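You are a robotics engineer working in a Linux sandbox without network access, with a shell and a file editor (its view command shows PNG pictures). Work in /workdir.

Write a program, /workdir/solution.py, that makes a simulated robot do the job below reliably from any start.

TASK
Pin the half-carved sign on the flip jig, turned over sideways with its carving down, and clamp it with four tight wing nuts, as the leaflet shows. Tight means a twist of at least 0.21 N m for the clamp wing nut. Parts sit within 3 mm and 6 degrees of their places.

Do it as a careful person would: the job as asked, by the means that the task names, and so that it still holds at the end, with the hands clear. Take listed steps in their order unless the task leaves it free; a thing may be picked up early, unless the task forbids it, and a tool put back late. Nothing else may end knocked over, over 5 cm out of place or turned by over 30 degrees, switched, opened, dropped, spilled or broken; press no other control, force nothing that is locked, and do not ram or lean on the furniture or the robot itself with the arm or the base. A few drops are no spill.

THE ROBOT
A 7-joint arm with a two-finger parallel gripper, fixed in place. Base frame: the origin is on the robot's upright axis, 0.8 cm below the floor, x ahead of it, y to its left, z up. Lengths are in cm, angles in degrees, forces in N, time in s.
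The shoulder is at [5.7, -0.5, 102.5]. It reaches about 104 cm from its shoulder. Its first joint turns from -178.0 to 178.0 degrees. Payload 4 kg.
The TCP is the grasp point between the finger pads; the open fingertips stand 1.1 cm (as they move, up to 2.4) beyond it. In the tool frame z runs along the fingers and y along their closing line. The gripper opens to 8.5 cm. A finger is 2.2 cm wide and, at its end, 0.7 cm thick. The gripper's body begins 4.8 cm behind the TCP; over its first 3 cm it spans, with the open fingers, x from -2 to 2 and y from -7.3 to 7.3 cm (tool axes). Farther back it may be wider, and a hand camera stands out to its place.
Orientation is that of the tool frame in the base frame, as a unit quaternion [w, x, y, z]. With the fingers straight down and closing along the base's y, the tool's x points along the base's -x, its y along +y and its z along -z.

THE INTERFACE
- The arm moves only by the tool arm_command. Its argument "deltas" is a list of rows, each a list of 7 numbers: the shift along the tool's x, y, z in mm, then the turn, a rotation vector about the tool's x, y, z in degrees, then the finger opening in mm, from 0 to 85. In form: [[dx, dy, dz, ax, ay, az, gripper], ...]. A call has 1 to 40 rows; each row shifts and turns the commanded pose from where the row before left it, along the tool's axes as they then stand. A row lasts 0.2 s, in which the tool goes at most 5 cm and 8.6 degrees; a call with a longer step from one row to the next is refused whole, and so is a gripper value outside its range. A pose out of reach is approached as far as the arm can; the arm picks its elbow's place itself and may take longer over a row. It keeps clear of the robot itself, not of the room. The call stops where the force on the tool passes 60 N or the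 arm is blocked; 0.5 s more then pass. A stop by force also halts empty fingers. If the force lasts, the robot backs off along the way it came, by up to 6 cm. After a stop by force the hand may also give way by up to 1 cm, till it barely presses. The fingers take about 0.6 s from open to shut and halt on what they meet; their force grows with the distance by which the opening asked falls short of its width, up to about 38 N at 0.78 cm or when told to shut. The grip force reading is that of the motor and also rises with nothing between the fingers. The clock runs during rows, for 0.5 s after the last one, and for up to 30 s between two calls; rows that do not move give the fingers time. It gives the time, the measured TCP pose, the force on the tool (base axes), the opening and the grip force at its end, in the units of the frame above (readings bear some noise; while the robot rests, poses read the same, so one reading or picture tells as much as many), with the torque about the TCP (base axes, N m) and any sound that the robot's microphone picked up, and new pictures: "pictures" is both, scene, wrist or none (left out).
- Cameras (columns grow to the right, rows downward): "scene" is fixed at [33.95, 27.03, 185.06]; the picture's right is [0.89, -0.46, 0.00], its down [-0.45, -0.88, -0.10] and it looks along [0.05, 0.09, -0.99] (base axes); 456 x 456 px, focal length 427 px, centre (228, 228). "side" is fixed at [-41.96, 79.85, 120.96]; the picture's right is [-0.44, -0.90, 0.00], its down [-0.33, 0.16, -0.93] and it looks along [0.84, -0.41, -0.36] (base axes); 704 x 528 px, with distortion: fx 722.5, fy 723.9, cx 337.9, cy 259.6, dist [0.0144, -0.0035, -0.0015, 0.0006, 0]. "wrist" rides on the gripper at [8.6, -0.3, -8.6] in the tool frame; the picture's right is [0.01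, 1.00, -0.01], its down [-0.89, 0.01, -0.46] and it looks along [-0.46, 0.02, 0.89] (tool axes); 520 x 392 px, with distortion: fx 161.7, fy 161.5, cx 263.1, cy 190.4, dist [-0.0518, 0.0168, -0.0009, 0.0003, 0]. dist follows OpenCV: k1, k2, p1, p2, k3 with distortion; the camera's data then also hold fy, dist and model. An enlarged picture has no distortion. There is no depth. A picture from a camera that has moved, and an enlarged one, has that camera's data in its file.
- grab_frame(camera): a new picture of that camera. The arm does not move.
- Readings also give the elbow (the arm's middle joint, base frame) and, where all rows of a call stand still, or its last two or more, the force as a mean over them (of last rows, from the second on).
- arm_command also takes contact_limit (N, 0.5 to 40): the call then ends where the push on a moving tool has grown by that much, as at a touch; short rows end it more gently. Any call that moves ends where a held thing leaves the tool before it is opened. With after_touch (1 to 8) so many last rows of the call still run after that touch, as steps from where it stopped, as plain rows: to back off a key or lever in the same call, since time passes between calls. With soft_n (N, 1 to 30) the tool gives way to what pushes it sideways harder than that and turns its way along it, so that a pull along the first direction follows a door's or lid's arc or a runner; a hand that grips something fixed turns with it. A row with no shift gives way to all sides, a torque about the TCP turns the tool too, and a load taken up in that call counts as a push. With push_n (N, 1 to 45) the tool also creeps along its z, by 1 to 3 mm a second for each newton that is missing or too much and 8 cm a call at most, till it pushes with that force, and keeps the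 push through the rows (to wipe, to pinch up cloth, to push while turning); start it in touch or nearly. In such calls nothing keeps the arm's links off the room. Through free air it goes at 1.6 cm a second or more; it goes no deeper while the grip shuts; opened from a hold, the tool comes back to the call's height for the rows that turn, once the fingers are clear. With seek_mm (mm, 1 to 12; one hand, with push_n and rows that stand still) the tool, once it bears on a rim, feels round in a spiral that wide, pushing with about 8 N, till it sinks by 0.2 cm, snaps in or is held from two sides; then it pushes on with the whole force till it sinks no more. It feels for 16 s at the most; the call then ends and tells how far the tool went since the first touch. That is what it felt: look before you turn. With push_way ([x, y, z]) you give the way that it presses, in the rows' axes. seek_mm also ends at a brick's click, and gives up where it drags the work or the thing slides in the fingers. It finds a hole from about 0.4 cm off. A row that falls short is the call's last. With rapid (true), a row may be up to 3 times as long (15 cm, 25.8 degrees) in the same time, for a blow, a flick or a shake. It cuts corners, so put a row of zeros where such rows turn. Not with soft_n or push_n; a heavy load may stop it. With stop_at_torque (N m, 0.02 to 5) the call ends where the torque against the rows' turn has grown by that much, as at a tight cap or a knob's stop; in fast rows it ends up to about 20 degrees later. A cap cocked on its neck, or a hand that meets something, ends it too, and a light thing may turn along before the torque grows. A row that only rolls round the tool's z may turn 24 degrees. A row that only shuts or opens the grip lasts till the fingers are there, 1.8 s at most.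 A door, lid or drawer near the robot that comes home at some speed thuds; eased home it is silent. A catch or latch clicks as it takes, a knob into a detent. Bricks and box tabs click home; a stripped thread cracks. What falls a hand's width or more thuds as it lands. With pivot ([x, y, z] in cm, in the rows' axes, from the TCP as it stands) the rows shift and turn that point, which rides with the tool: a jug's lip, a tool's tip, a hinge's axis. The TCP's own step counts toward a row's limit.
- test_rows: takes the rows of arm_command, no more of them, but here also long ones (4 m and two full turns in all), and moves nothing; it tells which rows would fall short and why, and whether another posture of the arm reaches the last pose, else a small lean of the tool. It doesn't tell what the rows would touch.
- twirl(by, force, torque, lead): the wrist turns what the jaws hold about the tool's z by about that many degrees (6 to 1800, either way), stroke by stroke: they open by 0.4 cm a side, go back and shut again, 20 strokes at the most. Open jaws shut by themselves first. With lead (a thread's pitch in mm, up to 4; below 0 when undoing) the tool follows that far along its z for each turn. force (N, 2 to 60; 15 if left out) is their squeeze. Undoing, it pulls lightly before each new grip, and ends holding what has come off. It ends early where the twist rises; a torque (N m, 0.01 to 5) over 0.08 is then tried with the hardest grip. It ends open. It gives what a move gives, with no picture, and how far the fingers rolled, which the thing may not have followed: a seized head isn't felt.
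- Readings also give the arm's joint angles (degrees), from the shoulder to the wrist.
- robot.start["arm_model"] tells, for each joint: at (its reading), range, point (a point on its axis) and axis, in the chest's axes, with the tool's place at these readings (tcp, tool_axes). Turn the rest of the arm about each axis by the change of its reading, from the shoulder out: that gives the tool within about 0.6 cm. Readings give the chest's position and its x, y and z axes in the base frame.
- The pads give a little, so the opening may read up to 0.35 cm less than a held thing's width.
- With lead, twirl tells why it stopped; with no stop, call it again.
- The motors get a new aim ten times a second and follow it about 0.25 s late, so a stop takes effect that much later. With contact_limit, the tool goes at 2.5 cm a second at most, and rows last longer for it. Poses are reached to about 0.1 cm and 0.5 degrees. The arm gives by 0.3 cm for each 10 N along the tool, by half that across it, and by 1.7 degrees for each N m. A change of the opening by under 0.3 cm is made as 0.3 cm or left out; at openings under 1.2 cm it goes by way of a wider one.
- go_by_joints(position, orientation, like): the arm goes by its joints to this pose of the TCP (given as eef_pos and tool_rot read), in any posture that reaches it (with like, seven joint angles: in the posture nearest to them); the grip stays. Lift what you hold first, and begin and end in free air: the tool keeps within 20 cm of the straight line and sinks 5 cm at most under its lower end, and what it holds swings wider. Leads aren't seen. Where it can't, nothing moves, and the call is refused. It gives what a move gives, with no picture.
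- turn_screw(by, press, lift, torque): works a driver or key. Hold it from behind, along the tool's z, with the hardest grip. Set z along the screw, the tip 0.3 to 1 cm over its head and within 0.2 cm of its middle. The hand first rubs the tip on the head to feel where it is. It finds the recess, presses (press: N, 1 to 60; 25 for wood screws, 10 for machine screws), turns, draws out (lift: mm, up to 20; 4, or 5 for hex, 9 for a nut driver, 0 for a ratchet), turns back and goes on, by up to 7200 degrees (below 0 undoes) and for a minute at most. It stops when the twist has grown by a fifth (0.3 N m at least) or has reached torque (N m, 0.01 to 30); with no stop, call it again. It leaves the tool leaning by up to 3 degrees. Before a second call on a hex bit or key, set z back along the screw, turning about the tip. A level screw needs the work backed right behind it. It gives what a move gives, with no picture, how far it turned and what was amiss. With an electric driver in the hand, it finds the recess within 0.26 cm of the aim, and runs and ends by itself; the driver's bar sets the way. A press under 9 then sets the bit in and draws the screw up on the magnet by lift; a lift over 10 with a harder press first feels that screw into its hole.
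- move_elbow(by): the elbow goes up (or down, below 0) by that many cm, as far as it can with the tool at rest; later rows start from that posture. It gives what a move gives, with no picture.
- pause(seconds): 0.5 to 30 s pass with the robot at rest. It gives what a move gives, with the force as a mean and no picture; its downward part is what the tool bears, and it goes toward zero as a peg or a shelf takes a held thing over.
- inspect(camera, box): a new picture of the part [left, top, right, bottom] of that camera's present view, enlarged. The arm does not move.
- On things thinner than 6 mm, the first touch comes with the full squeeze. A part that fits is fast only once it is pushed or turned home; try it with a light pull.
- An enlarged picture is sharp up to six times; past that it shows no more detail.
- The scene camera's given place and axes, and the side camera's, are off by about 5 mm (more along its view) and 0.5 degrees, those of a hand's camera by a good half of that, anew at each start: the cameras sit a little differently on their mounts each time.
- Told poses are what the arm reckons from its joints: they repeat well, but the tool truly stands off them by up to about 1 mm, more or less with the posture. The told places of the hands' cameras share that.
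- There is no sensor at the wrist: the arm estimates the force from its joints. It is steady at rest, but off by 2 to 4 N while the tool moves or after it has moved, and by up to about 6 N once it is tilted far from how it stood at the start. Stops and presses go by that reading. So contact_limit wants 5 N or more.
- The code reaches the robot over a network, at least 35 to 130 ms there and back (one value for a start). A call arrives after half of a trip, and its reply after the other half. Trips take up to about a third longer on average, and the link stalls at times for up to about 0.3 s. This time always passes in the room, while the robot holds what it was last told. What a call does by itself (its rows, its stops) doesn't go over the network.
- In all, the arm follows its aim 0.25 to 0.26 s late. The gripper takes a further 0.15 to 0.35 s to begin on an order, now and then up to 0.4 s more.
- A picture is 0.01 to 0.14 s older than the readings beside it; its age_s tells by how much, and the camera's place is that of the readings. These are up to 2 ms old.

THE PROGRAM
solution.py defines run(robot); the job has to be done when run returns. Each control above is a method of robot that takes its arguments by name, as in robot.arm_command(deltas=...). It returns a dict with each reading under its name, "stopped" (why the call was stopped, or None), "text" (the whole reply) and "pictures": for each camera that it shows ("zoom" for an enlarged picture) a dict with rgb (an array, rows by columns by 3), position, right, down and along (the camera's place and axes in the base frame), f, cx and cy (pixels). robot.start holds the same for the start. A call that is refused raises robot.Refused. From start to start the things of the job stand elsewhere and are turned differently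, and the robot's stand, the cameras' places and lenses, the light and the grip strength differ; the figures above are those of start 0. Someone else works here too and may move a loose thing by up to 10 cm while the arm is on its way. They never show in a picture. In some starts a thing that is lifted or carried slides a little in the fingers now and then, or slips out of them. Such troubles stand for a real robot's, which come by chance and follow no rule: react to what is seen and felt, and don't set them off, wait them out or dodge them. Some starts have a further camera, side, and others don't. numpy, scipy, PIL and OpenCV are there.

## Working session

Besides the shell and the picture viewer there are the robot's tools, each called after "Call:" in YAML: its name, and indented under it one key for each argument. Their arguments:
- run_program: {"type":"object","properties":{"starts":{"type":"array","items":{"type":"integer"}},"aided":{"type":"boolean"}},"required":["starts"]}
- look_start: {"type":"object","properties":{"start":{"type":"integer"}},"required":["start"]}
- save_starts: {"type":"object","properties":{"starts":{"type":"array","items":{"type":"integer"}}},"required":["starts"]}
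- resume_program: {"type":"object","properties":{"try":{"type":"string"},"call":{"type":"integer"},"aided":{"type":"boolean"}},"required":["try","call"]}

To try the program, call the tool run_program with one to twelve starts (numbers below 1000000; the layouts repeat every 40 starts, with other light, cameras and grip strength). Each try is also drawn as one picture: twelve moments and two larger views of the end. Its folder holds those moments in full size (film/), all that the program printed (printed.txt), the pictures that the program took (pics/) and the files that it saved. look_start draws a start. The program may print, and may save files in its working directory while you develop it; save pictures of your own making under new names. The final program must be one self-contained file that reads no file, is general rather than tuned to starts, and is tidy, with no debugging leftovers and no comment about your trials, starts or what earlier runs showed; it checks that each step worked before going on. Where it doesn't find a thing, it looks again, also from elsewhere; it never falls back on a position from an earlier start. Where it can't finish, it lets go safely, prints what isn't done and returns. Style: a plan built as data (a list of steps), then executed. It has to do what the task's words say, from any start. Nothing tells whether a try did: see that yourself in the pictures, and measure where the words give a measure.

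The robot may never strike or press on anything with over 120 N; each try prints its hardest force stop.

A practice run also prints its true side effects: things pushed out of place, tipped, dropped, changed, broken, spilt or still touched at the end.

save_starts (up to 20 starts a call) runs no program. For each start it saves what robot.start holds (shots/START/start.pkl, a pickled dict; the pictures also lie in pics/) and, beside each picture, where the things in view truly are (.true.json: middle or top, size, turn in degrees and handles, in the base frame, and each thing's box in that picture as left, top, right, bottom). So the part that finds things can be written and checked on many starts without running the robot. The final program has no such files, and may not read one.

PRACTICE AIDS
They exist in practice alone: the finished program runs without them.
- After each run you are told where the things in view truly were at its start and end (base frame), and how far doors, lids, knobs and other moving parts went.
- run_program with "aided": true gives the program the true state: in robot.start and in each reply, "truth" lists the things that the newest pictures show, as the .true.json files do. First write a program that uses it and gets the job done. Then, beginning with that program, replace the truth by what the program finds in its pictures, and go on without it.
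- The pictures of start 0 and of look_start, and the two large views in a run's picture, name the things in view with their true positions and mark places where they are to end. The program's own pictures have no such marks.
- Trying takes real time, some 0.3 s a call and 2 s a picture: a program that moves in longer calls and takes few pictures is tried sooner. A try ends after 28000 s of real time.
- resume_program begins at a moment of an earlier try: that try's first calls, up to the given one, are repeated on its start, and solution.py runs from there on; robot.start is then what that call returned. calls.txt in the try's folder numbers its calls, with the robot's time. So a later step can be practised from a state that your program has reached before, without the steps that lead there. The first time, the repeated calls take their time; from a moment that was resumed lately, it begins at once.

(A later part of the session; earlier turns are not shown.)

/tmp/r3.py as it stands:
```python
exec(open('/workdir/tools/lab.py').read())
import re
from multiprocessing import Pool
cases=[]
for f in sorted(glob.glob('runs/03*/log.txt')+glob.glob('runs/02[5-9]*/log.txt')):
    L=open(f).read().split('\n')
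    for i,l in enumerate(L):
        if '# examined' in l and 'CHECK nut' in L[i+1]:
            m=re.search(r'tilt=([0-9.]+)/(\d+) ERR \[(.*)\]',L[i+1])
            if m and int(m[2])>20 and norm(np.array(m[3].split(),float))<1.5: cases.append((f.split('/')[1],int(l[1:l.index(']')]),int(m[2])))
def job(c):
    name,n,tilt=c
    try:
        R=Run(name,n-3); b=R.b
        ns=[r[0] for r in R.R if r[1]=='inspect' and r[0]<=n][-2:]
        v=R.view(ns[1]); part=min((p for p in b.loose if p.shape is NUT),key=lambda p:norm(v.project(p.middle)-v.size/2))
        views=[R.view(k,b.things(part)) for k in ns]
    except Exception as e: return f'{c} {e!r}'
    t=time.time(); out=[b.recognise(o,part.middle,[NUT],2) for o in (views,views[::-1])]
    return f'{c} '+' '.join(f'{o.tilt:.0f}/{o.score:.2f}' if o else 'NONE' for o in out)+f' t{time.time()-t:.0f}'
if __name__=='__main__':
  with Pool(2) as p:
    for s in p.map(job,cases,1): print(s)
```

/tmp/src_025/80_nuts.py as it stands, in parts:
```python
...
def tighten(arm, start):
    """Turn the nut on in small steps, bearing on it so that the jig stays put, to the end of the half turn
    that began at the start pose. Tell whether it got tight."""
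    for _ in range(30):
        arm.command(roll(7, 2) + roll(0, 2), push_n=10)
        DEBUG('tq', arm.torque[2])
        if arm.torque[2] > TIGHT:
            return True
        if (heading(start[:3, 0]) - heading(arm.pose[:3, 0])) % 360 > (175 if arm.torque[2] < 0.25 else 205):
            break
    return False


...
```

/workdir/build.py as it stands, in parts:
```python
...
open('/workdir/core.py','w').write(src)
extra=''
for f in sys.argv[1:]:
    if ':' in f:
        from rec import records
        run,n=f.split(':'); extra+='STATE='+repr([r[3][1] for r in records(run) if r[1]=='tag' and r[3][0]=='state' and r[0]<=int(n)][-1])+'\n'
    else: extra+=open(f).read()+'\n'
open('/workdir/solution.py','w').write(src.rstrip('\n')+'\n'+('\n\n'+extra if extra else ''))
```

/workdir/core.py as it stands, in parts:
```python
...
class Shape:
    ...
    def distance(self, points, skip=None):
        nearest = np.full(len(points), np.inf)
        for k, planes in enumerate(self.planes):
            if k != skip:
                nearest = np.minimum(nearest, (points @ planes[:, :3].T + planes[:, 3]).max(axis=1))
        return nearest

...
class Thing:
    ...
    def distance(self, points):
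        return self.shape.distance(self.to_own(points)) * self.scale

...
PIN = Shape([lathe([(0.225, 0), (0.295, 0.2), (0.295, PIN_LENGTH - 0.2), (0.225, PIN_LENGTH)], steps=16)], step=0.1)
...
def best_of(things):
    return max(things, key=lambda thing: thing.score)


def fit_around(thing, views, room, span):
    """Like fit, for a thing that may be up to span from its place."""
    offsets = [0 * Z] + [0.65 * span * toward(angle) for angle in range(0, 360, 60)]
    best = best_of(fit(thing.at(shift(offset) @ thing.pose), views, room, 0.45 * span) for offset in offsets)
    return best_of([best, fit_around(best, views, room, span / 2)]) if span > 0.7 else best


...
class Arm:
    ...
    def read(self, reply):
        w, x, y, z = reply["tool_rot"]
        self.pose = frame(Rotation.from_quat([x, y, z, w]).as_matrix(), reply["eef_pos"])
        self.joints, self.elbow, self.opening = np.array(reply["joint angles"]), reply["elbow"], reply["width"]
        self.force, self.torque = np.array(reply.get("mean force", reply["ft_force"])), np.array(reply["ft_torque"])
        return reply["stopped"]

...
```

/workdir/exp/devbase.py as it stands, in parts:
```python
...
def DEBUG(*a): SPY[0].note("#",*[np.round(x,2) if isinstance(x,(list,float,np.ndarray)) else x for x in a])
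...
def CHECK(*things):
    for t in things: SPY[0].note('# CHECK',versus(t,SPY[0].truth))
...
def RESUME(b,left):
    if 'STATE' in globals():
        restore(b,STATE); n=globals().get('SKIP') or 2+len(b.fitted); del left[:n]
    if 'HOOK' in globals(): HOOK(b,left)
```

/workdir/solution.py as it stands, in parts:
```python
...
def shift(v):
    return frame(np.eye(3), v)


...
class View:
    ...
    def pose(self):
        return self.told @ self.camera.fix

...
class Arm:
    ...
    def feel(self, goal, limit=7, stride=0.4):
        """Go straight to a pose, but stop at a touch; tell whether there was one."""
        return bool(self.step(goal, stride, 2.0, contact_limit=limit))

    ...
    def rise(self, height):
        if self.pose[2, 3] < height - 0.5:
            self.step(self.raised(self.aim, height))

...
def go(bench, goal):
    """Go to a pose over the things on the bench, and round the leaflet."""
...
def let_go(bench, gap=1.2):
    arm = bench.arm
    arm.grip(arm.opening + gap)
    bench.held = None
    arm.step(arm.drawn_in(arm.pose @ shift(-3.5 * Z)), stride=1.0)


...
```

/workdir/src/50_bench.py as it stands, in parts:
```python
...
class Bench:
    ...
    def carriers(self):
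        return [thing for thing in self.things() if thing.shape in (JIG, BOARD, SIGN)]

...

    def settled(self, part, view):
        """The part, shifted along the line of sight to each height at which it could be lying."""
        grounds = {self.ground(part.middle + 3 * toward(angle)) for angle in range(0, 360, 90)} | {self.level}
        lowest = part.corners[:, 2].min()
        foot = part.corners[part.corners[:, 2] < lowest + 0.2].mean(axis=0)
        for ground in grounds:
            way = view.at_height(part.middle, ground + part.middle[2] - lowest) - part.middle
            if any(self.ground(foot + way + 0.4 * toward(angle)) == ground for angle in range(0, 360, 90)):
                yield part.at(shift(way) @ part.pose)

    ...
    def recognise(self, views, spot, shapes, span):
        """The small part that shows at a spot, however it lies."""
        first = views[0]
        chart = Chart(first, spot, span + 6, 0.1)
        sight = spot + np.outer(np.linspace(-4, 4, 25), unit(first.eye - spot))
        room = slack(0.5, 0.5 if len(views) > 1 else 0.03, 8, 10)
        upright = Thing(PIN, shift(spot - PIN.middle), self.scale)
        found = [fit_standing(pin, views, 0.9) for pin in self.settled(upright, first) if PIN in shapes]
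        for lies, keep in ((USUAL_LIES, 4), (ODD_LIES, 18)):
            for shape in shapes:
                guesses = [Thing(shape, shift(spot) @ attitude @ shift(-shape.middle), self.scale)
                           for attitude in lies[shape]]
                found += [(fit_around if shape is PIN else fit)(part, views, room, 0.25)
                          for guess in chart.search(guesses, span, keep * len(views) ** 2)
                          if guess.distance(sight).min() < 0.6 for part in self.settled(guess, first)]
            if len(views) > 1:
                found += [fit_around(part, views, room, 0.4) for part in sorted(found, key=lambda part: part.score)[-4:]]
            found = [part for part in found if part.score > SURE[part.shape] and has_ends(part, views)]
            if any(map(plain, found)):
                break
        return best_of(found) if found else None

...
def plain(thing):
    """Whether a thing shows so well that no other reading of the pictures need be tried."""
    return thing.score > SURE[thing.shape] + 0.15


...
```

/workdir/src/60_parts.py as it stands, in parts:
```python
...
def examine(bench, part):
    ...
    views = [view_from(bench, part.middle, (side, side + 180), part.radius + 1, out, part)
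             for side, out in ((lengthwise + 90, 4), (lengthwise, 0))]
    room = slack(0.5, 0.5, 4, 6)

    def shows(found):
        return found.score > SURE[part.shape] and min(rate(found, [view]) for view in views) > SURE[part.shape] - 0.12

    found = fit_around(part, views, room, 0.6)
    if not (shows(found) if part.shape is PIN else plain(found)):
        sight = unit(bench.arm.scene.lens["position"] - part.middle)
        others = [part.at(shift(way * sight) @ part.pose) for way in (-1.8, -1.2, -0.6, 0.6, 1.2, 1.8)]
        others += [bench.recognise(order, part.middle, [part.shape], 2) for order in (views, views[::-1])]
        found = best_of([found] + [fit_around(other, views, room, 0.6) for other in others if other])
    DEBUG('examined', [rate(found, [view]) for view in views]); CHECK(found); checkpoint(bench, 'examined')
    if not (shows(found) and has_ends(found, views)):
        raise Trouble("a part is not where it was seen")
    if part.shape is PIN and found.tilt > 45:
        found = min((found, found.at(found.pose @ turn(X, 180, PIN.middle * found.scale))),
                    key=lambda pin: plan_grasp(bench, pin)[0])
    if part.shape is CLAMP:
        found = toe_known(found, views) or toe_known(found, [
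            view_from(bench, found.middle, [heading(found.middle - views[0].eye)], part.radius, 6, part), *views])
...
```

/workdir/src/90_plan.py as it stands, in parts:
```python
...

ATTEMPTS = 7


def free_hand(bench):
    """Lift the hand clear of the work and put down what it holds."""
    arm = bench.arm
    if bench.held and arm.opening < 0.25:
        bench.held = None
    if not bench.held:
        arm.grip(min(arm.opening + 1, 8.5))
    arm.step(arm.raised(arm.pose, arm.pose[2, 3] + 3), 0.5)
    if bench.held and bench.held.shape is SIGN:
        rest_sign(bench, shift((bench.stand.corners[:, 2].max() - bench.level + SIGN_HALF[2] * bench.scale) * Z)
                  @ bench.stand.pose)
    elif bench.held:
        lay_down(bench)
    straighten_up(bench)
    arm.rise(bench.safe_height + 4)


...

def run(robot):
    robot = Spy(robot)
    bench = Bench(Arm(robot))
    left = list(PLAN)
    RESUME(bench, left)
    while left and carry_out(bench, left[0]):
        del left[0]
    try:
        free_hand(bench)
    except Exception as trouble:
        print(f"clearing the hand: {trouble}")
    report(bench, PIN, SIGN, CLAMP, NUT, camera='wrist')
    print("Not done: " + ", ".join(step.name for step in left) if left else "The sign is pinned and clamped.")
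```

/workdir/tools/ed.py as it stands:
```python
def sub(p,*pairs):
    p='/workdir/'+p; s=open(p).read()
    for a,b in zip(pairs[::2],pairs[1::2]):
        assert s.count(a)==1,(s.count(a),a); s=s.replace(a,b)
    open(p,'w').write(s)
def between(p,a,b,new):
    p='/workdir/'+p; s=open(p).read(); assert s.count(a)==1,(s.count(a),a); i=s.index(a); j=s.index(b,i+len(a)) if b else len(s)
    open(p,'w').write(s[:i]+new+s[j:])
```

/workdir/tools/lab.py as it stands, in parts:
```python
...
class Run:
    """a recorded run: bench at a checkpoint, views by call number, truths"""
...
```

View /workdir/view/m.png

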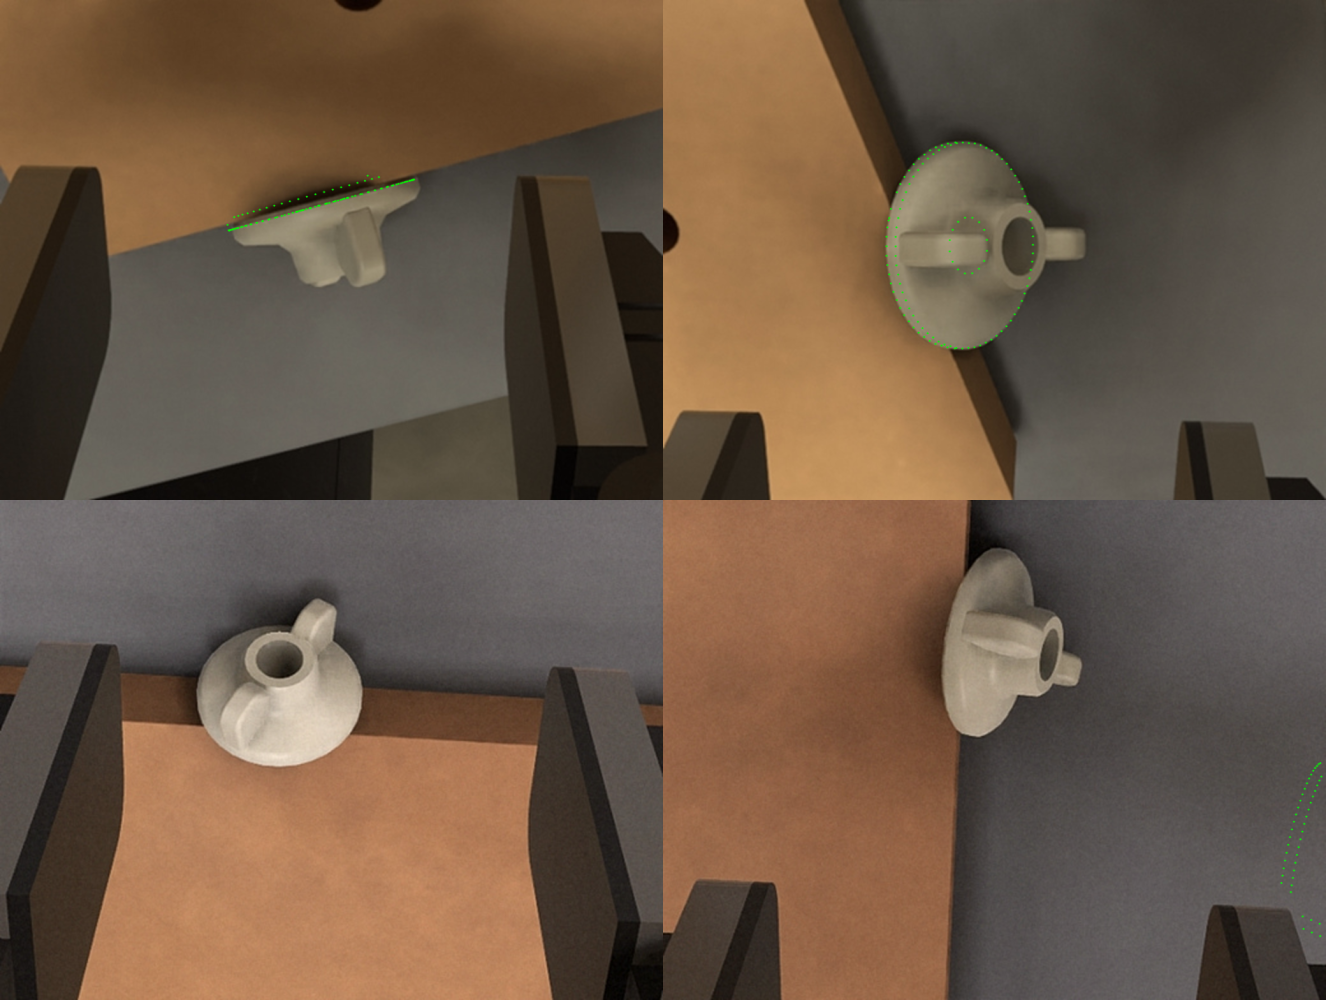

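```bash
cd /workdir && cat > /tmp/e3.py <<'EOF'
exec(open('/workdir/tools/ed.py').read())
sub('src/50_bench.py',
'''            if len(views) > 1:
                found += [fit_around(part, views, room, 0.4) for part in sorted(found, key=lambda part: part.score)[-4:]]
''','''            found = sorted(filter(self.is_outside, found), key=lambda part: part.score)
            if len(views) > 1:
                found += filter(self.is_outside, [fit_around(part, views, room, 0.4) for part in found[-4:]])
''',
'''    def settled(self, part, view):''','''    def is_outside(self, part):
        """Whether a part stays out of the wood, but for a pin in its hole."""
        depth = -min(carrier.distance(part.corners).min() for carrier in self.carriers())
        return depth < 0.55 or part.shape is PIN and part.tilt < 30

    def settled(self, part, view):''')
EOF
python3 /tmp/e3.py && sed -i "s|f'{o.tilt:.0f}/{o.score:.2f}'|f'{o.tilt:.0f}/{o.score:.2f}/{min(c.distance(o.corners).min() for c in b.carriers()):.2f}'|" /tmp/r3.py && python3 /tmp/r3.py; ls tools exp
```

```text
('028_start4', 185, 180) 179/0.80/0.16 179/0.80/0.16 t9
('028_start4', 991, 128) 128/0.74/-0.06 128/0.74/-0.05 t8
('030_start50', 715, 58) 54/0.62/-0.12 55/0.61/-0.11 t8
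('031_start87', 677, 68) 65/0.65/-0.00 65/0.65/0.00 t9
('031_start90', 586, 66) 63/0.53/-0.00 63/0.53/0.01 t10
('032_start84', 607, 61) 58/0.56/-0.10 57/0.56/-0.05 t10
('032_start96', 556, 154) 154/0.73/0.50 154/0.73/0.50 t9
('033_start87', 144, 68) 67/0.61/-0.00 65/0.60/-0.04 t9
('033_start87', 162, 68) NONE NONE t4
('034_start87', 143, 68) 66/0.64/-0.01 65/0.64/-0.04 t9
('035_start127', 709, 65) 62/0.49/0.09 61/0.48/0.12 t8
('035_start21', 712, 128) 129/0.63/2.52 130/0.64/2.51 t9
('035_start29', 854, 128) 128/0.69/1.37 128/0.69/1.37 t8
('035_start29', 1250, 128) 129/0.59/1.83 129/0.59/1.82 t9
('035_start50', 570, 58) 54/0.61/-0.03 56/0.61/-0.04 t8
('036_start29', 782, 128) 128/0.58/1.98 128/0.58/1.97 t9
('036_start29', 884, 128) 129/0.62/1.42 131/0.63/1.37 t8
('036_start69', 489, 128) 129/0.65/3.31 129/0.65/3.31 t9
('036_start69', 2168, 128) 127/0.62/3.33 127/0.62/3.33 t9
exp:
collect.py
devbase.py
lib0.py
t_cap.py
t_clamp.py
t_drop.py
t_mast.py
t_nut.py
t_pin.py
t_push.py
t_redo.py
t_sign.py
t_small.py
t_spin.py
t_stand.py
t_survey.py

tools:
callno.py
calls.sh
ed.py
final.py
g.sh
lab.py
margins.py
mont.py
moves.py
notes.sh
pic.py
rec.py
show.py
slips.py
stat.py
track.py
truth.py
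tune.py
```

```bash
cd /workdir && cat > /tmp/r5.py <<'EOF'
exec(open('/workdir/tools/lab.py').read())
for f in sorted(glob.glob('runs/03[0-6]*/log.txt')):
    name=f.split('/')[1]
    ns=[int(l[1:l.index(']')]) for l in open(f) if '# STATE found' in l]
    if not ns: continue
    try: R=Run(name,ns[0]); b=R.b
    except Exception as e: print(name,e); continue
    d=[(round(min(c.distance(p.corners).min() for c in b.carriers()),2),round(p.tilt),round(p.score,2)) for p in b.loose if not(p.shape is PIN and p.tilt<30)]
    if d and min(d)[0]<-.15: print(name,sorted(d)[:2])
EOF
python3 /tmp/r5.py; cat src/65_pins.py src/75_clamps.py src/80_nuts.py
```

```text
030_start50 [(np.float64(-0.62), 2, 0.88), (np.float64(-0.13), 2, 0.9)]
030_start8 [(np.float64(-0.27), 9, 0.81), (np.float64(-0.12), 4, 0.96)]
031_start81 [(np.float64(-0.21), 3, 0.79), (np.float64(-0.12), 2, 0.97)]
031_start84 [(np.float64(-0.34), 84, 0.87), (np.float64(-0.13), 5, 0.63)]
031_start87 [(np.float64(-0.73), 117, 0.56), (np.float64(-0.3), 6, 0.92)]
031_start88 [(np.float64(-0.17), 7, 0.85), (np.float64(-0.12), 3, 0.93)]
031_start89 [(np.float64(-0.78), 1, 0.84), (np.float64(-0.64), 3, 0.87)]
031_start90 [(np.float64(-0.57), 2, 0.9), (np.float64(-0.47), 91, 0.49)]
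032_start89 [(np.float64(-0.79), 1, 0.84), (np.float64(-0.65), 4, 0.88)]
032_start92 [(np.float64(-0.77), 7, 0.92), (np.float64(-0.08), 3, 0.71)]
032_start94 [(np.float64(-0.82), 78, 0.66), (np.float64(-0.07), 2, 0.94)]
032_start95 [(np.float64(-0.21), 7, 0.85), (np.float64(-0.13), 5, 0.66)]
032_start96 [(np.float64(-0.23), 4, 0.88), (np.float64(-0.07), 3, 0.73)]
032_start98 [(np.float64(-0.83), 117, 0.57), (np.float64(-0.05), 1, 0.85)]
032_start99 [(np.float64(-0.85), 2, 0.81), (np.float64(-0.04), 1, 0.7)]
035_start20 [(np.float64(-0.21), 20, 0.81), (np.float64(-0.09), 3, 0.93)]
035_start24 [(np.float64(-0.17), 6, 0.85), (np.float64(-0.03), 2, 0.7)]
035_start25 [(np.float64(-0.6), 22, 0.93), (np.float64(-0.12), 5, 0.66)]
035_start28 [(np.float64(-0.55), 2, 0.87), (np.float64(-0.03), 1, 0.76)]
035_start29 [(np.float64(-0.99), 84, 0.45), (np.float64(-0.1), 4, 0.67)]
035_start50 [(np.float64(-0.62), 2, 0.88), (np.float64(-0.13), 6, 0.63)]
036_start29 [(np.float64(-0.98), 84, 0.46), (np.float64(-0.12), 5, 0.64)]
036_start62 [(np.float64(-0.68), 3, 0.9), (np.float64(-0.05), 1, 0.86)]
036_start65 [(np.float64(-0.78), 17, 0.79), (np.float64(-0.09), 3, 0.92)]
036_start68 [(np.float64(-0.61), 3, 0.94), (np.float64(-0.06), 1, 0.87)]
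# ---------------------------------------------------------------- the jig and its pins

def make_room(bench):
    """Slide the jig a little by its nearest stud, if another is out of reach or the sign can't be brought to it."""
    arm, jig = bench.arm, bench.jig
    near, *_, far = sorted(jig.to_base([(*stud, STUD_HEIGHT) for stud in STUDS]), key=lambda top: norm(top - arm.shoulder))
    bench.search("a clamp", bench.find_loose, CLAMP)

    def price(way):
        trial, over_stud = copy(bench), hand_down(far + way + 3 * Z, 0)
        trial.jig = jig.at(shift(way) @ jig.pose)
        if way.any() and bench.clearance(jig.at(shift(way + Z) @ jig.pose), jig) < 0.5:
            return None
        cramped = all(stance_at_jig(trial, sign_seat(trial.jig) @ grasp)[1] is None for _, grasp in sign_grasps(bench.scale))
        return 10 * norm(arm.drawn_in(over_stud) - over_stud) + 100 * cramped, way

    _, way = cheapest([(0, 0 * Z)] + [(5 + length, length * toward(angle))
                                      for length in (1.4, 2.1, 2.8, 3.5) for angle in range(0, 360, 20)], price)
    if not way.any():
        return
    DEBUG('slide jig', way)
    pose = min((hand_down(near + 0.8 * Z, heading(way) + side) for side in (90, -90)),
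               key=lambda pose: effort(bench, pose, 2.4, 0.2, 1) or np.inf)
    arm.grip(2.4)
    go(bench, shift(2.5 * Z) @ pose)
    if not arm.reach(pose):
        raise Trouble("the fingers met something on their way to a stud")
    arm.grip(0)
    arm.step(shift(way) @ pose, stride=0.3)
    let_go(bench)
    survey_again(bench)
    bench.first_view = None


def press_home(bench, top, most):
    """Press with the shut fingertips on what stands up to most cm over a point.
    Tell how far it still stands over that point."""
    arm = bench.arm
    arm.grip(0)

    def price(side):
        pose = arm.leaned(hand_down(top + fingertip(0) * Z, side), top, 0.5)
        cost = effort(bench, shift(0.5 * Z) @ pose, 0, 0.2, 0.3)
        return cost is not None and (cost + norm(turn_vector(arm.pose, pose)) / 90, pose)

    _, pose = cheapest([(0, side) for side in range(0, 360, 15)], price)
    if pose is None:
        raise Trouble("there is no room to press a part home")
    go(bench, shift((most + 0.4) * Z) @ pose)
    arm.feel(shift(-0.8 * Z) @ pose, stride=0.25)
    proud = arm.press_down_to(pose)
    arm.step(arm.raised(arm.aim, arm.aim[2, 3] + 3))
    return proud


def gauge_pin(bench, pose):
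    """Touch the jig with the held pin beside its hole, to learn how far the pin has slid in the fingers."""
    arm = bench.arm
    beside = shift(unit(bench.jig.origin - apply(pose, bench.held.origin))) @ pose
    arm.move(shift(2 * Z) @ beside, via=[shift(2 * Z) @ pose])
    arm.feel(shift(-0.5 * Z) @ beside, stride=0.2)
    arm.press(4)
    slid = arm.pose[2, 3] - pose[2, 3]
    DEBUG('slid', slid)
    bench.held.pose = inv(arm.pose) @ shift(-slid * Z) @ arm.pose @ bench.held.pose
    arm.move(shift((slid + 2) * Z) @ pose, via=[shift(2 * Z) @ arm.aim])


def insert_pin(bench, hole):
    arm, mouth = bench.arm, (*hole, 0)
    seats = [bench.jig.place(mouth) @ turn(Z, yaw) for yaw in range(0, 360, 15)]
    go(bench, shift(2 * Z) @ fetch(bench, PIN, seats))
    for seek in (0, 2, 3):
        pose = line_up(bench, mouth)
        arm.press(8 if seek else 4, seek=seek)
        goal = frame(pose[:3, :3], [*(arm.pose if seek else pose)[:2, 3], pose[2, 3] - PIN_DEPTH])
        if arm.press_down_to(goal, most=15) < PIN_DEPTH - 0.25:
            break
        gauge_pin(bench, pose)
    else:
        raise Trouble("a pin doesn't find its hole")
    let_go(bench)
    arm.rise(pose[2, 3] + 3.5)
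    bench.fitted[PIN, hole] = Thing(PIN, bench.jig.place((*hole, -PIN_DEPTH)), bench.scale)


def fit_pin(bench, hole):
    """Put a pin into a hole of the jig and press it home."""
    if (PIN, hole) not in bench.fitted:
        insert_pin(bench, hole)
    proud = press_home(bench, bench.fitted[PIN, hole].to_base(PIN_LENGTH * Z), PIN_DEPTH)
    DEBUG('proud', proud)
    if proud < -0.4:
        del bench.fitted[PIN, hole]
        raise Trouble("there is no pin in the hole")
    if proud > 0.2:
        raise Trouble("a pin isn't home in its hole")


# ---------------------------------------------------------------- clamps

def clamp_yaw(stud):
    """The turn against the jig that points a clamp's long toe at the sign."""
    return 180 if stud[1] > 0 else 0


def clamp_seat(jig, stud):
    return jig.place((*stud, 0)) @ turn(Z, clamp_yaw(stud))


def clamp_is_true(bench, stud, across, angle):
    """Measure a clamp against the jig; tell whether it is within so many cm and degrees of its seat."""
    clamp, side = bench.fitted[CLAMP, stud], heading(bench.arm.pose[:3, 0])
    for sides in ([side], [side - 90, side + 90]):
        view = view_from(bench, clamp.middle, sides, clamp.radius + 1, but=clamp)
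        jig = look_at_jig(bench, clamp.origin, [clamp])
        seen = fit_around(clamp, [view], slack(0.4, 0.02, 0.5, 5), 1.2)
        if seen.score > SURE[CLAMP] - 0.1:
            bench.fitted[CLAMP, stud] = seen
            off = inv(clamp_seat(jig, stud)) @ seen.pose
            DEBUG('clamp', seen.score, off[:3, 3], turn_vector(np.eye(4), off))
            return norm(off[:2, 3]) < across and abs(heading(off[:3, 0])) < angle
    if (NUT, stud) not in bench.fitted:
        del bench.fitted[CLAMP, stud]
    raise Trouble("a clamp doesn't lie flat over its stud")


def set_clamp(bench, stud):
    """Bring the held clamp, which is over its stud, to its seat, with a hair of play to the sign, and let go of it."""
    seat = clamp_seat(bench.jig, stud) @ shift(-0.05 * Y)
    pose = bench.arm.leaned(seat @ inv(bench.held.pose), seat[:3, 3])
    lift = 0.1 + seat[2, 3] - bench.held.at(pose @ bench.held.pose).corners[:, 2].min()
    bench.arm.settle(shift(lift * Z) @ pose, [bench.held.origin])
    bench.fitted[CLAMP, stud] = bench.held.at(seat)
    let_go(bench)


def thread_clamp(bench, stud):
    """Fetch a clamp and lower it over a stud, a little back from the sign."""
    arm, mouth = bench.arm, np.array([*stud, STUD_HEIGHT]) + 0.45 * np.sign(stud[1]) * Y
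    go(bench, arm.drawn_in(shift((STUD_HEIGHT + 2) * Z) @ fetch(bench, CLAMP, [clamp_seat(bench.jig, stud)])))
    for seek in (0, 2, 3):
        pose = line_up(bench, mouth, clamp_yaw(stud))
        if seek:
            arm.press(8, seek=seek)
        floor = pose[2, 3] - STUD_HEIGHT * bench.scale
        arm.reach(shift((floor + 0.3 - arm.aim[2, 3]) * Z) @ arm.aim, 0.2)
        if arm.pose[2, 3] < floor + 0.7:
            return
        DEBUG('clamp stuck', seek, arm.pose[2, 3] - floor)
        arm.move(shift(2 * Z) @ pose, 0.6)
    raise Trouble("a clamp doesn't go over its stud")


def fit_clamp(bench, stud):
    """Put a clamp over a stud, with its long toe on the sign."""
    if (CLAMP, stud) not in bench.fitted:
        thread_clamp(bench, stud)
        set_clamp(bench, stud)
    for _ in range(3):
        if clamp_is_true(bench, stud, 0.17, 3):
            return
        clamp = bench.fitted.pop((CLAMP, stud))
        bench.loose.append(clamp)
        grasp(bench, clamp)
        set_clamp(bench, stud)
    raise Trouble("a clamp doesn't stay in its place")


# ---------------------------------------------------------------- wing nuts

TIGHT = 0.42  # N m over the twist of the running nut; twice what is asked, as the reading is rough
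CLEAR_OF_WINGS = 4.2  # the opening at which the fingers can turn round a nut
WING_PLAY = 20  # degrees by which the wings lag behind the fingers that turn them


def roll(angle, rows, sink=0.0):
    """Rows that roll the tool clockwise, as seen from behind, while it sinks along its axis."""
    return [[0, 0, sink / rows, 0, 0, angle / rows]] * rows


def is_on_thread(arm):
    """Pull lightly at the nut that the hand bears on; tell whether it holds."""
    start = arm.pose[2, 3]
    for _ in range(8):
        arm.command([[0, 0, -0.15, 0, 0, 0]] + roll(0, 2))
        if arm.force[2] < -5 or arm.pose[2, 3] > start + 0.2:
            break
    DEBUG('freedom', _, arm.pose[2, 3] - start, arm.force[2])
    holding = arm.force[2] < -5 or arm.pose[2, 3] < start + 0.2
    arm.command([[0, 0, 0.2 * holding, 0, 0, 0]])
    return holding


def start_nut(bench, stud):
    """Set a nut on a stud and give it its first turn."""
    arm, mouth = bench.arm, (*stud, STUD_HEIGHT)
    seats = [bench.jig.place(mouth) @ turn(Z, yaw) for yaw in range(0, 360, 15)]
    go(bench, shift(2 * Z) @ fetch(bench, NUT, seats, wound=110))
    for _ in range(3):
        pose = line_up(bench, mouth)
        arm.press(5)
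        arm.command(arm.steering(pose, 5) + roll(240, 20), push_n=5, pivot=bench.held.origin.tolist(), stop_at_torque=0.5)
        DEBUG('started', arm.pose[:3, 3] - pose[:3, 3])
        if is_on_thread(arm):
            break
        arm.step(shift(2 * Z) @ arm.aim, 0.3)
        go(bench, shift(2 * Z) @ pose)
    else:
        raise Trouble("a nut doesn't take its thread")
    check_grip(bench, NUT)
    nut = arm.pose @ bench.held.pose
    bench.fitted[NUT, stud] = bench.held.at(standing([*bench.jig.to_base(mouth)[:2], nut[2, 3]], heading(nut[:3, 0])))
    arm.grip(CLEAR_OF_WINGS)
    bench.held = None


def fork(arm, nut, over, wound=75):
    """The tool pose that has a nut's wings between the pads and the fingertips so many cm over its foot,
    with the arm's last joint wound to about this angle."""
    tips = nut.to_base(over * Z)
    poses = [arm.leaned(hand_down(tips + fingertip(1.4) * Z, heading(nut.pose[:3, 0]) - WING_PLAY + half), tips + 0.3 * Z)
             for half in (0, 180)]
    return min(poses, key=lambda pose: abs(arm.posture(pose)[0][6] - wound) if arm.posture(pose) else np.inf)


def over_clamp(bench, nut):
    return nut.origin[2] - bench.jig.to_base(CLAMP_HEIGHT * Z)[2]


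def follow_nut(bench, nut):
    """Note how far the hand has turned a nut on."""
    turned = (heading(nut.pose[:3, 0]) - heading(bench.arm.pose[:3, 0]) - WING_PLAY - 5) % 180 + 5
    nut.pose = shift(-min(PITCH * nut.scale * turned / 360, over_clamp(bench, nut)) * Z) @ nut.pose @ turn(Z, -turned)


def tighten(bench, nut, running_twist):
    """Grip a nut hard and turn it on in small steps; tell whether it got tight.
    The longer it resists, the harder the hand bears on it, so that the jig doesn't turn along."""
    arm = bench.arm
    pose = arm.leaned(hand_down(fork(arm, nut, 0.55)[:3, 3], heading(arm.pose[:3, 0]) + 14), nut.to_base(0.85 * Z))
    arm.step(pose)
    arm.settle(pose, [fingertip(1.4) * Z])
    arm.grip(0)
    if arm.opening < GRIP_WIDTHS[NUT][0] * nut.scale:
        raise Trouble("the fingers don't find a nut on its stud")
    twists, push, tight = [0.0], 10, False
    while not tight and len(twists) < (12 if np.mean(twists[-3:]) > 0.15 else 6) and arm.miss(pose) < 0.7:
        arm.command(arm.steering(pose, push) + roll(3, 1) + roll(0, 2), push_n=push)
        twists.append(arm.torque[2] - running_twist)
        tight = np.mean(twists[-2:]) > TIGHT or len(twists) > 7 and np.mean(twists[-6:]) > 0.7 * TIGHT
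        push = min(push + 4 * int(twists[-1] > 0.2), 26)
    DEBUG('twists', twists, push, arm.opening, arm.pose[:3, 3] - pose[:3, 3])
    nut.pose = standing(nut.origin, heading(arm.pose[:3, 0]) + WING_PLAY)
    if push > 14:
        arm.command(arm.steering(pose, 10) + roll(0, 2), push_n=10)
    arm.command(roll(-6, 1) + arm.steering(pose, 2), push_n=2)
    return tight


def wind_nut(bench, stud):
    """Run a nut down in half turns, with its wings loosely between the fingers, and tighten it."""
    arm, nut, running = bench.arm, bench.fitted[NUT, stud], [0.1]
    if arm.miss(fork(arm, nut, 0.6)) > 2:
        arm.grip(CLEAR_OF_WINGS)
        go(bench, fork(arm, nut, 0.6))
    for stroke in range(30):
        pose = fork(arm, nut, 0.6)
        back = (heading(pose[:3, 0]) - heading(arm.pose[:3, 0]) + 45) % 360 - 45
        arm.command([[0] * 6 + [CLEAR_OF_WINGS]] + roll(-back, int(abs(back) / 13) + 1))
        arm.step(pose)
        stopped = arm.command([[0] * 6 + [1.5 * nut.scale]] + roll(180, 15, PITCH * nut.scale / 2), stop_at_torque=0.3)
        follow_nut(bench, nut)
        if not stopped and arm.miss(pose) < 0.5 and arm.torque[2] < np.median(running) + 0.3 and len(running) < 17:
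            running.append(arm.torque[2])
        elif tighten(bench, nut, np.median(running)):
            DEBUG('tight', stroke, over_clamp(bench, nut))
            return let_go(bench)
    raise Trouble("a nut doesn't get tight")


def look_at_nut(bench, stud):
    """Measure the nut on a stud from two sides."""
    nut, seat = bench.fitted[NUT, stud], bench.jig.to_base((*stud, CLAMP_HEIGHT))
    side = heading(bench.arm.pose[:3, 0])
    views = [view_from(bench, nut.middle, sides, nut.radius + 1, 3, nut) for sides in ([side], [side - 90, side + 90])]
    guesses = [nut.at(standing(seat + up * Z, yaw)) for up in (0, 0.25, 0.5, 0.75) for yaw in range(0, 180, 20)]
    rough = best_of(fit(guess, views, slack(0.1, 0.3, 0, 10), 0.25) for guess in guesses)
    seen = bench.fitted[NUT, stud] = fit_around(rough, views, slack(0.3, 0.3, 0, 10), 0.4)
    DEBUG('nut', seen.score, seen.origin - seat); CHECK(seen)
    if seen.score < SURE[NUT] - 0.1:
        del bench.fitted[NUT, stud]
        raise Trouble("there is no nut on a stud")


def free_clamp(bench, stud):
    """Undo a nut by a part of a turn and set the clamp under it right."""
    arm, nut = bench.arm, bench.fitted[NUT, stud]
    arm.grip(CLEAR_OF_WINGS)
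    go(bench, fork(arm, nut, 0.55, wound=-60))
    arm.grip(0)
    arm.command(arm.steering(arm.pose, 8) + roll(-20, 6) + roll(-100, 10), push_n=8)
    arm.press(2, arm.pose)
    let_go(bench)
    del bench.fitted[NUT, stud]
    try:
        fit_clamp(bench, stud)
    finally:
        bench.fitted[NUT, stud] = nut


def fit_nut(bench, stud):
    """Screw a wing nut down tight on a clamp."""
    if (NUT, stud) in bench.fitted:
        look_at_nut(bench, stud)
    else:
        start_nut(bench, stud)
    wind_nut(bench, stud)
    if abs(over_clamp(bench, bench.fitted[NUT, stud])) > 0.25:
        look_at_nut(bench, stud)
    if over_clamp(bench, bench.fitted[NUT, stud]) > 0.3:
        raise Trouble("a nut has jammed short of its clamp")
    if not clamp_is_true(bench, stud, 0.23, 4.5):
        free_clamp(bench, stud)
        raise Trouble("a clamp had shifted under its nut")
```

```bash
cd /workdir && cat > /tmp/e4.py <<'EOF'
exec(open('/workdir/tools/ed.py').read())
sub('src/50_bench.py',
'''            found = sorted(filter(self.is_outside, found), key=lambda part: part.score)
            if len(views) > 1:
''','''            if len(views) > 1:
                found = sorted(filter(self.is_outside, found), key=lambda part: part.score)
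''')
sub('src/60_parts.py',
'''    if not (shows(found) if part.shape is PIN else plain(found)):
''','''    if not (shows(found) if part.shape is PIN else plain(found)) or not bench.is_outside(found):
''',
'''        found = best_of([found] + [fit_around(other, views, room, 0.6) for other in others if other])
''','''        found = max([found] + [fit_around(other, views, room, 0.6) for other in others if other],
                    key=lambda fitted: (bench.is_outside(fitted), fitted.score))
''')
sub('src/90_plan.py','ATTEMPTS = 7','ATTEMPTS = 9')
EOF
python3 /tmp/e4.py && cat src/10_geometry.py | sed -n 1,212p; sed -n 1,60p exp/devbase.py
```

```text
# ---------------------------------------------------------------- geometry

X, Y, Z = np.eye(3)
norm = np.linalg.norm
inv = np.linalg.inv


def unit(v):
    return v / (norm(v, axis=-1, keepdims=True) + 1e-12)


def wrap(angle, period=360):
    return (angle + period / 2) % period - period / 2


def heading(v):
    return np.degrees(np.arctan2(v[1], v[0]))


def toward(angle):
    return np.array([np.cos(np.radians(angle)), np.sin(np.radians(angle)), 0.0])


def angle_between(a, b):
    return np.degrees(np.arctan2(norm(np.cross(a, b)), a @ b))


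def frame(rotation, origin):
    pose = np.eye(4)
    pose[:3, :3], pose[:3, 3] = rotation, origin
    return pose


def shift(v):
    return frame(np.eye(3), v)


def turn(axis, angle, about=(0, 0, 0)):
    rotation = cv2.Rodrigues(unit(np.asarray(axis, float)) * np.radians(angle))[0]
    return frame(rotation, about - rotation @ about)


def swing(a, b, about=(0, 0, 0)):
    """The shortest turn that takes direction a to direction b."""
    return turn(np.cross(a, b), angle_between(a, b), about)


def turn_vector(a, b):
    """The turn from pose a to pose b in the axes of a, in degrees."""
    return Rotation.from_matrix(a[:3, :3].T @ b[:3, :3]).as_rotvec(degrees=True)


def between(a, b, share):
    """The pose that lies this share of the way from pose a to pose b."""
    spin = turn_vector(a, b)
    return shift(share * (b[:3, 3] - a[:3, 3])) @ a @ turn(spin, share * norm(spin))


def apply(pose, points):
    return np.asarray(points) @ pose[:3, :3].T + pose[:3, 3]


def standing(origin, yaw):
    return shift(origin) @ turn(Z, yaw)


def box(xs, ys, zs):
    return np.array(list(product(xs, ys, zs)), float)


def both(half):
    return -half, half


def arc(radius, centre, start=0, stop=360, steps=24):
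    return np.array([centre + radius * toward(a) for a in np.linspace(start, stop, steps + 1)])


def lathe(profile, x=0.0, y=0.0, steps=24):
    """The corners of a round solid with this profile of (radius, height) pairs."""
    return np.vstack([arc(r, (x, y, z), steps=steps)[:-1] for r, z in profile])


def closed(points):
    return np.vstack([points, points[:1]])


def spaced(a, b, step):
    """Evenly spaced points on the line from a to b."""
    count = max(1, round(norm(b - a) / step))
    return a + np.outer((np.arange(count) + 0.5) / count, b - a)


class Shape:
    """Convex solids, and lines drawn on their faces as (points, face normal)."""

    def __init__(self, solids, lines=(), step=0.3):
        hulls = [ConvexHull(solid) for solid in solids]
        self.solids = [hull.points[hull.vertices] for hull in hulls]
        self.planes = [np.unique(hull.equations.round(6), axis=0) for hull in hulls]
        self.corners = np.vstack(self.solids)
        self.middle = (self.corners.min(0) + self.corners.max(0)) / 2
        self.radius = norm(self.corners - self.middle, axis=1).max()
        rows = []
        for k, hull in enumerate(hulls):
            normals = hull.equations[:, :3]
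            own = np.vstack([
                self.edge(*hull.points[np.intersect1d(hull.simplices[i], hull.simplices[j])],
                          normals[i], normals[j], step)
                for i, near in enumerate(hull.neighbors) for j in near
                if i < j and normals[i] @ normals[j] < 0.9999])
            rows.append(own[self.distance(own[:, :3], skip=k) > 0.005])
        for points, normal in lines:
            rows += [self.edge(a, b, normal, normal, step) for a, b in zip(points, points[1:])]
        self.points, self.tangents, self.left, self.right, share = np.split(np.vstack(rows), [3, 6, 9, 12], 1)
        self.share = share[:, 0]
        flatness = np.sum(self.left * self.right, axis=1)
        self.drawn = flatness > 0.9999
        self.sharp = self.drawn | (flatness < 0.7)

    @staticmethod
    def edge(a, b, left, right, step):
        """Samples of an edge: point, tangent, the normals on its two sides, share of the length."""
        points = spaced(a, b, step)
        rest = np.r_[unit(b - a), left, right, np.sqrt(norm(b - a) / len(points) / step)]
        return np.hstack([points, np.tile(rest, (len(points), 1))])

    def distance(self, points, skip=None):
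        nearest = np.full(len(points), np.inf)
        for k, planes in enumerate(self.planes):
            if k != skip:
                nearest = np.minimum(nearest, (points @ planes[:, :3].T + planes[:, 3]).max(axis=1))
        return nearest

    def hides(self, points, eye):
        """Which of the points lie behind a solid, as seen from the eye."""
        hidden = np.zeros(len(points), bool)
        for planes in self.planes:
            outside = points @ planes[:, :3].T + planes[:, 3] + 0.01
            rate = planes[:, :3] @ eye + planes[:, 3] + 0.01 - outside + 1e-12
            crossing = -outside / rate
            enter = np.where(rate < 0, crossing, 0).max(axis=1, initial=0)
            hidden |= enter < np.where(rate > 0, crossing, 1).min(axis=1, initial=1)
        return hidden

    def seen_from(self, eye):
        """The numbers of the edge samples that show from the eye."""
        sight = eye - self.points
        left, right = np.sum(sight * self.left, axis=1) > 0, np.sum(sight * self.right, axis=1) > 0
        facing = np.flatnonzero((left ^ right) | (left & self.sharp))
        return facing[~self.hides(self.points[facing], eye)]


class Thing:
    """A shape at a pose and a scale, with a score of how well the pictures bear that out."""

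    def __init__(self, shape, pose, scale=1.0):
        self.shape, self.pose, self.scale, self.score = shape, pose, scale, 0.0

    def at(self, pose):
        return Thing(self.shape, pose, self.scale)

    @property
    def origin(self):
        return self.pose[:3, 3]

    @property
    def middle(self):
        return self.to_base(self.shape.middle)

    @property
    def corners(self):
        return self.to_base(self.shape.corners)

    @property
    def radius(self):
        return self.shape.radius * self.scale

    @property
    def tilt(self):
        return angle_between(self.pose[:3, 2], Z)

    def to_base(self, points):
        return apply(self.pose, np.asarray(points) * self.scale)

    def to_own(self, points):
        return (points - self.origin) @ self.pose[:3, :3] / self.scale

    def place(self, point):
        """The pose with this thing's axes at one of its points."""
        return frame(self.pose[:3, :3], self.to_base(point))

    def distance(self, points):
        return self.shape.distance(self.to_own(points)) * self.scale

    def hides(self, points, eye):
        hidden = np.zeros(len(points), bool)
        near = norm(np.cross(unit(points - eye), self.middle - eye), axis=1) < self.radius
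        if near.any():
            hidden[near] = self.shape.hides(self.to_own(points[near]), self.to_own(eye))
        return hidden

    def seen_from(self, eye, screens=()):
        chosen = self.shape.seen_from(self.to_own(eye))
        for screen in screens:
            chosen = chosen[~screen.hides(self.to_base(self.shape.points[chosen]), eye)]
        return chosen

    def edges(self, chosen):
        return self.to_base(self.shape.points[chosen]), self.shape.tangents[chosen] @ self.pose[:3, :3].T


import time, pickle, os, sys
SPY=[]
def DEBUG(*a): SPY[0].note("#",*[np.round(x,2) if isinstance(x,(list,float,np.ndarray)) else x for x in a])
np.set_printoptions(precision=3, suppress=True, linewidth=200)
class Spy:
    def __init__(s,robot):
        SPY.append(s); s.r=robot; s.start=robot.start; s.Refused=robot.Refused; s.n=0; s.t0=time.time(); s.truth=robot.start.get('truth'); s.log=open('log.txt','w'); s.last=robot.start
        s.start=dict(robot.start); s.start['pictures']=dict(s.start.get('pictures',{}))
        for c in ('scene','wrist'):
            if c not in s.start['pictures']: s.start['pictures'][c]=robot.grab_frame(camera=c)['pictures'][c]; s.n+=1
        s.rec=open('rec.pkl','wb'); s.save('start',{},s.start)
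    def save(s,name,kw,r):
        if isinstance(r,dict):
            r=dict(r); r['pictures']={c:{**p,'rgb':cv2.imencode('.jpg',p['rgb'],[cv2.IMWRITE_JPEG_QUALITY,97,cv2.IMWRITE_JPEG_SAMPLING_FACTOR,cv2.IMWRITE_JPEG_SAMPLING_FACTOR_444])[1]} for c,p in r.get('pictures',{}).items()}
        pickle.dump((s.n,name,kw,r),s.rec); s.rec.flush()
    def note(s,*a):
        print(f'[{s.n}]',*a,file=s.log,flush=True)
    def tag(s,*a): s.save('tag',{},a)
    def __getattr__(s,name):
        def call(**kw):
            s.n+=1
            try: r=getattr(s.r,name)(**kw)
            except s.Refused as e:
                s.note('REFUSED',name,e); s.save(name,kw,str(e)); raise
            if r.get('truth'): s.truth=r['truth']
            s.save(name,kw,r)
            if 'eef_pos' in r:
                s.last=r
                o={k:v for k,v in kw.items() if k not in('deltas','position','orientation','like')}
                x={k:v for k,v in r.items() if k not in('text','truth','pictures','chest position','chest axes','elbow','tool_rot','stopped','clock','eef_pos','ft_force','ft_torque','width','finger_force','joint angles','mean force') and not k.startswith(('joints allow','stopped'))}
                s.note('   .',name[:3],len(kw.get('deltas',())),o or '',f"t={r['clock']}/{time.time()-s.t0:.0f}",r['eef_pos'],'F',r['ft_force'],'M',r['ft_torque'],'w',r['width'],'q',[round(q) for q in r['joint angles']],(r['stopped'] or '')[:70],x or '')
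            return r
        return call
    def alltruth(s):
        out=[]
        for c in s.start['pictures']:
            for th in s.grab_frame(camera=c)['truth']:
                if not any(o['name']==th['name'] and o['centre']==th['centre'] for o in out): out.append(th)
        return out
NAMES={JIG:'flip jig',SIGN:'half-carved sign',BOARD:'clamp board',CLAMP:'toe clamp',NUT:'clamp wing nut',PIN:'dowel pin',LEAFLET:'leaflet'}
def versus(t,T):
    c=[x for x in T or () if x['name']==NAMES.get(t.shape,'batten board')]
    s=f"{NAMES.get(t.shape,'?').split()[-1]} sc={t.score:.2f} tilt={t.tilt:.1f}"
    if c:
        x=min(c,key=lambda x:norm(t.middle-x['centre'])); s+=f"/{x['tilt']} ERR {(t.middle-x['centre']).round(2)} {wrap(heading(t.pose[:3,0])-x['yaw']):.0f}"
    else: s+=f" m={t.middle.round(2)} yaw={heading(t.pose[:3,0]):.1f}"
    return s
SHAPES=dict(JIG=JIG,SIGN=SIGN,BOARD=BOARD,CLAMP=CLAMP,NUT=NUT,PIN=PIN,LEAFLET=LEAFLET)
def dump(x):
    if isinstance(x,Shape): return ('S',next((k for k,v in SHAPES.items() if v is x),None) or [s.tolist() for s in x.solids])
    if isinstance(x,Thing): return ('T',dump(x.shape),x.pose.tolist(),float(x.scale),float(x.score))
    if isinstance(x,np.ndarray): return ('A',x.tolist())
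    if isinstance(x,dict): return ('D',[(dump(k),dump(v)) for k,v in x.items()])
    if isinstance(x,(list,tuple,set)): return (type(x).__name__,[dump(v) for v in x])
    return ('V',x.item() if isinstance(x,np.generic) else x)
def load(x):
    k=x[0]
    if k=='S': return SHAPES[x[1]] if isinstance(x[1],str) else Shape(x[1],step=2.0)
    if k=='T': t=Thing(load(x[1]),np.array(x[2]),x[3]); t.score=x[4]; return t
    if k=='A': return np.array(x[1])
```

```bash
cd /workdir && cat > /tmp/e5.py <<'EOF'
exec(open('/workdir/tools/ed.py').read())
sub('src/90_plan.py',
'''def run(robot):
''','''def withdraw(bench):
    """End with the hand empty and clear. What can't be put in a good place is lowered till it rests, and let go."""
    arm = bench.arm
    try:
        free_hand(bench)
    except Exception as trouble:
        print(f"clear the hand: {trouble}")
        if bench.held:
            arm.feel(shift((bench.level - arm.pose[2, 3]) * Z) @ arm.pose)
            let_go(bench)
        arm.rise(bench.safe_height)


def run(robot):
''',
'''    try:
        free_hand(bench)
    except Exception as trouble:
        print(f"clearing the hand: {trouble}")
''','''    withdraw(bench)
''')
s=open('src/80_nuts.py').read().rstrip('\n')+'\n\n\n'
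s=s.replace('for stroke in range(30)','for _ in range(30)').replace("DEBUG('tight', stroke,","DEBUG('tight', _,")
open('src/80_nuts.py','w').write(s)
s=open('build.py').read()
s=s.replace("extra=''\n","extra=''\nif len(sys.argv)==1:\n    import re\n    src=re.sub(r'(?m)^ *((DEBUG|CHECK|checkpoint|RESUME|report)\\(|robot = Spy).*\\n','',src)\n")
open('build.py','w').write(s)
EOF
python3 /tmp/e5.py && python3 build.py && python3 -c "import solution" && wc solution.py && (python3 -m pyflakes solution.py || true) && awk 'length>125' solution.py | wc -l; python3 build.py exp/devbase.py; grep -h -o -i -E "'[^']*(sound|crack|thud|click)[^}]*" runs/03[2-6]*/log.txt | sed -E 's/[0-9.]+/N/g' | sort | uniq -c
```

```text
  2263  13633 108652 solution.py
3
python3.13: No module named pyflakes
```

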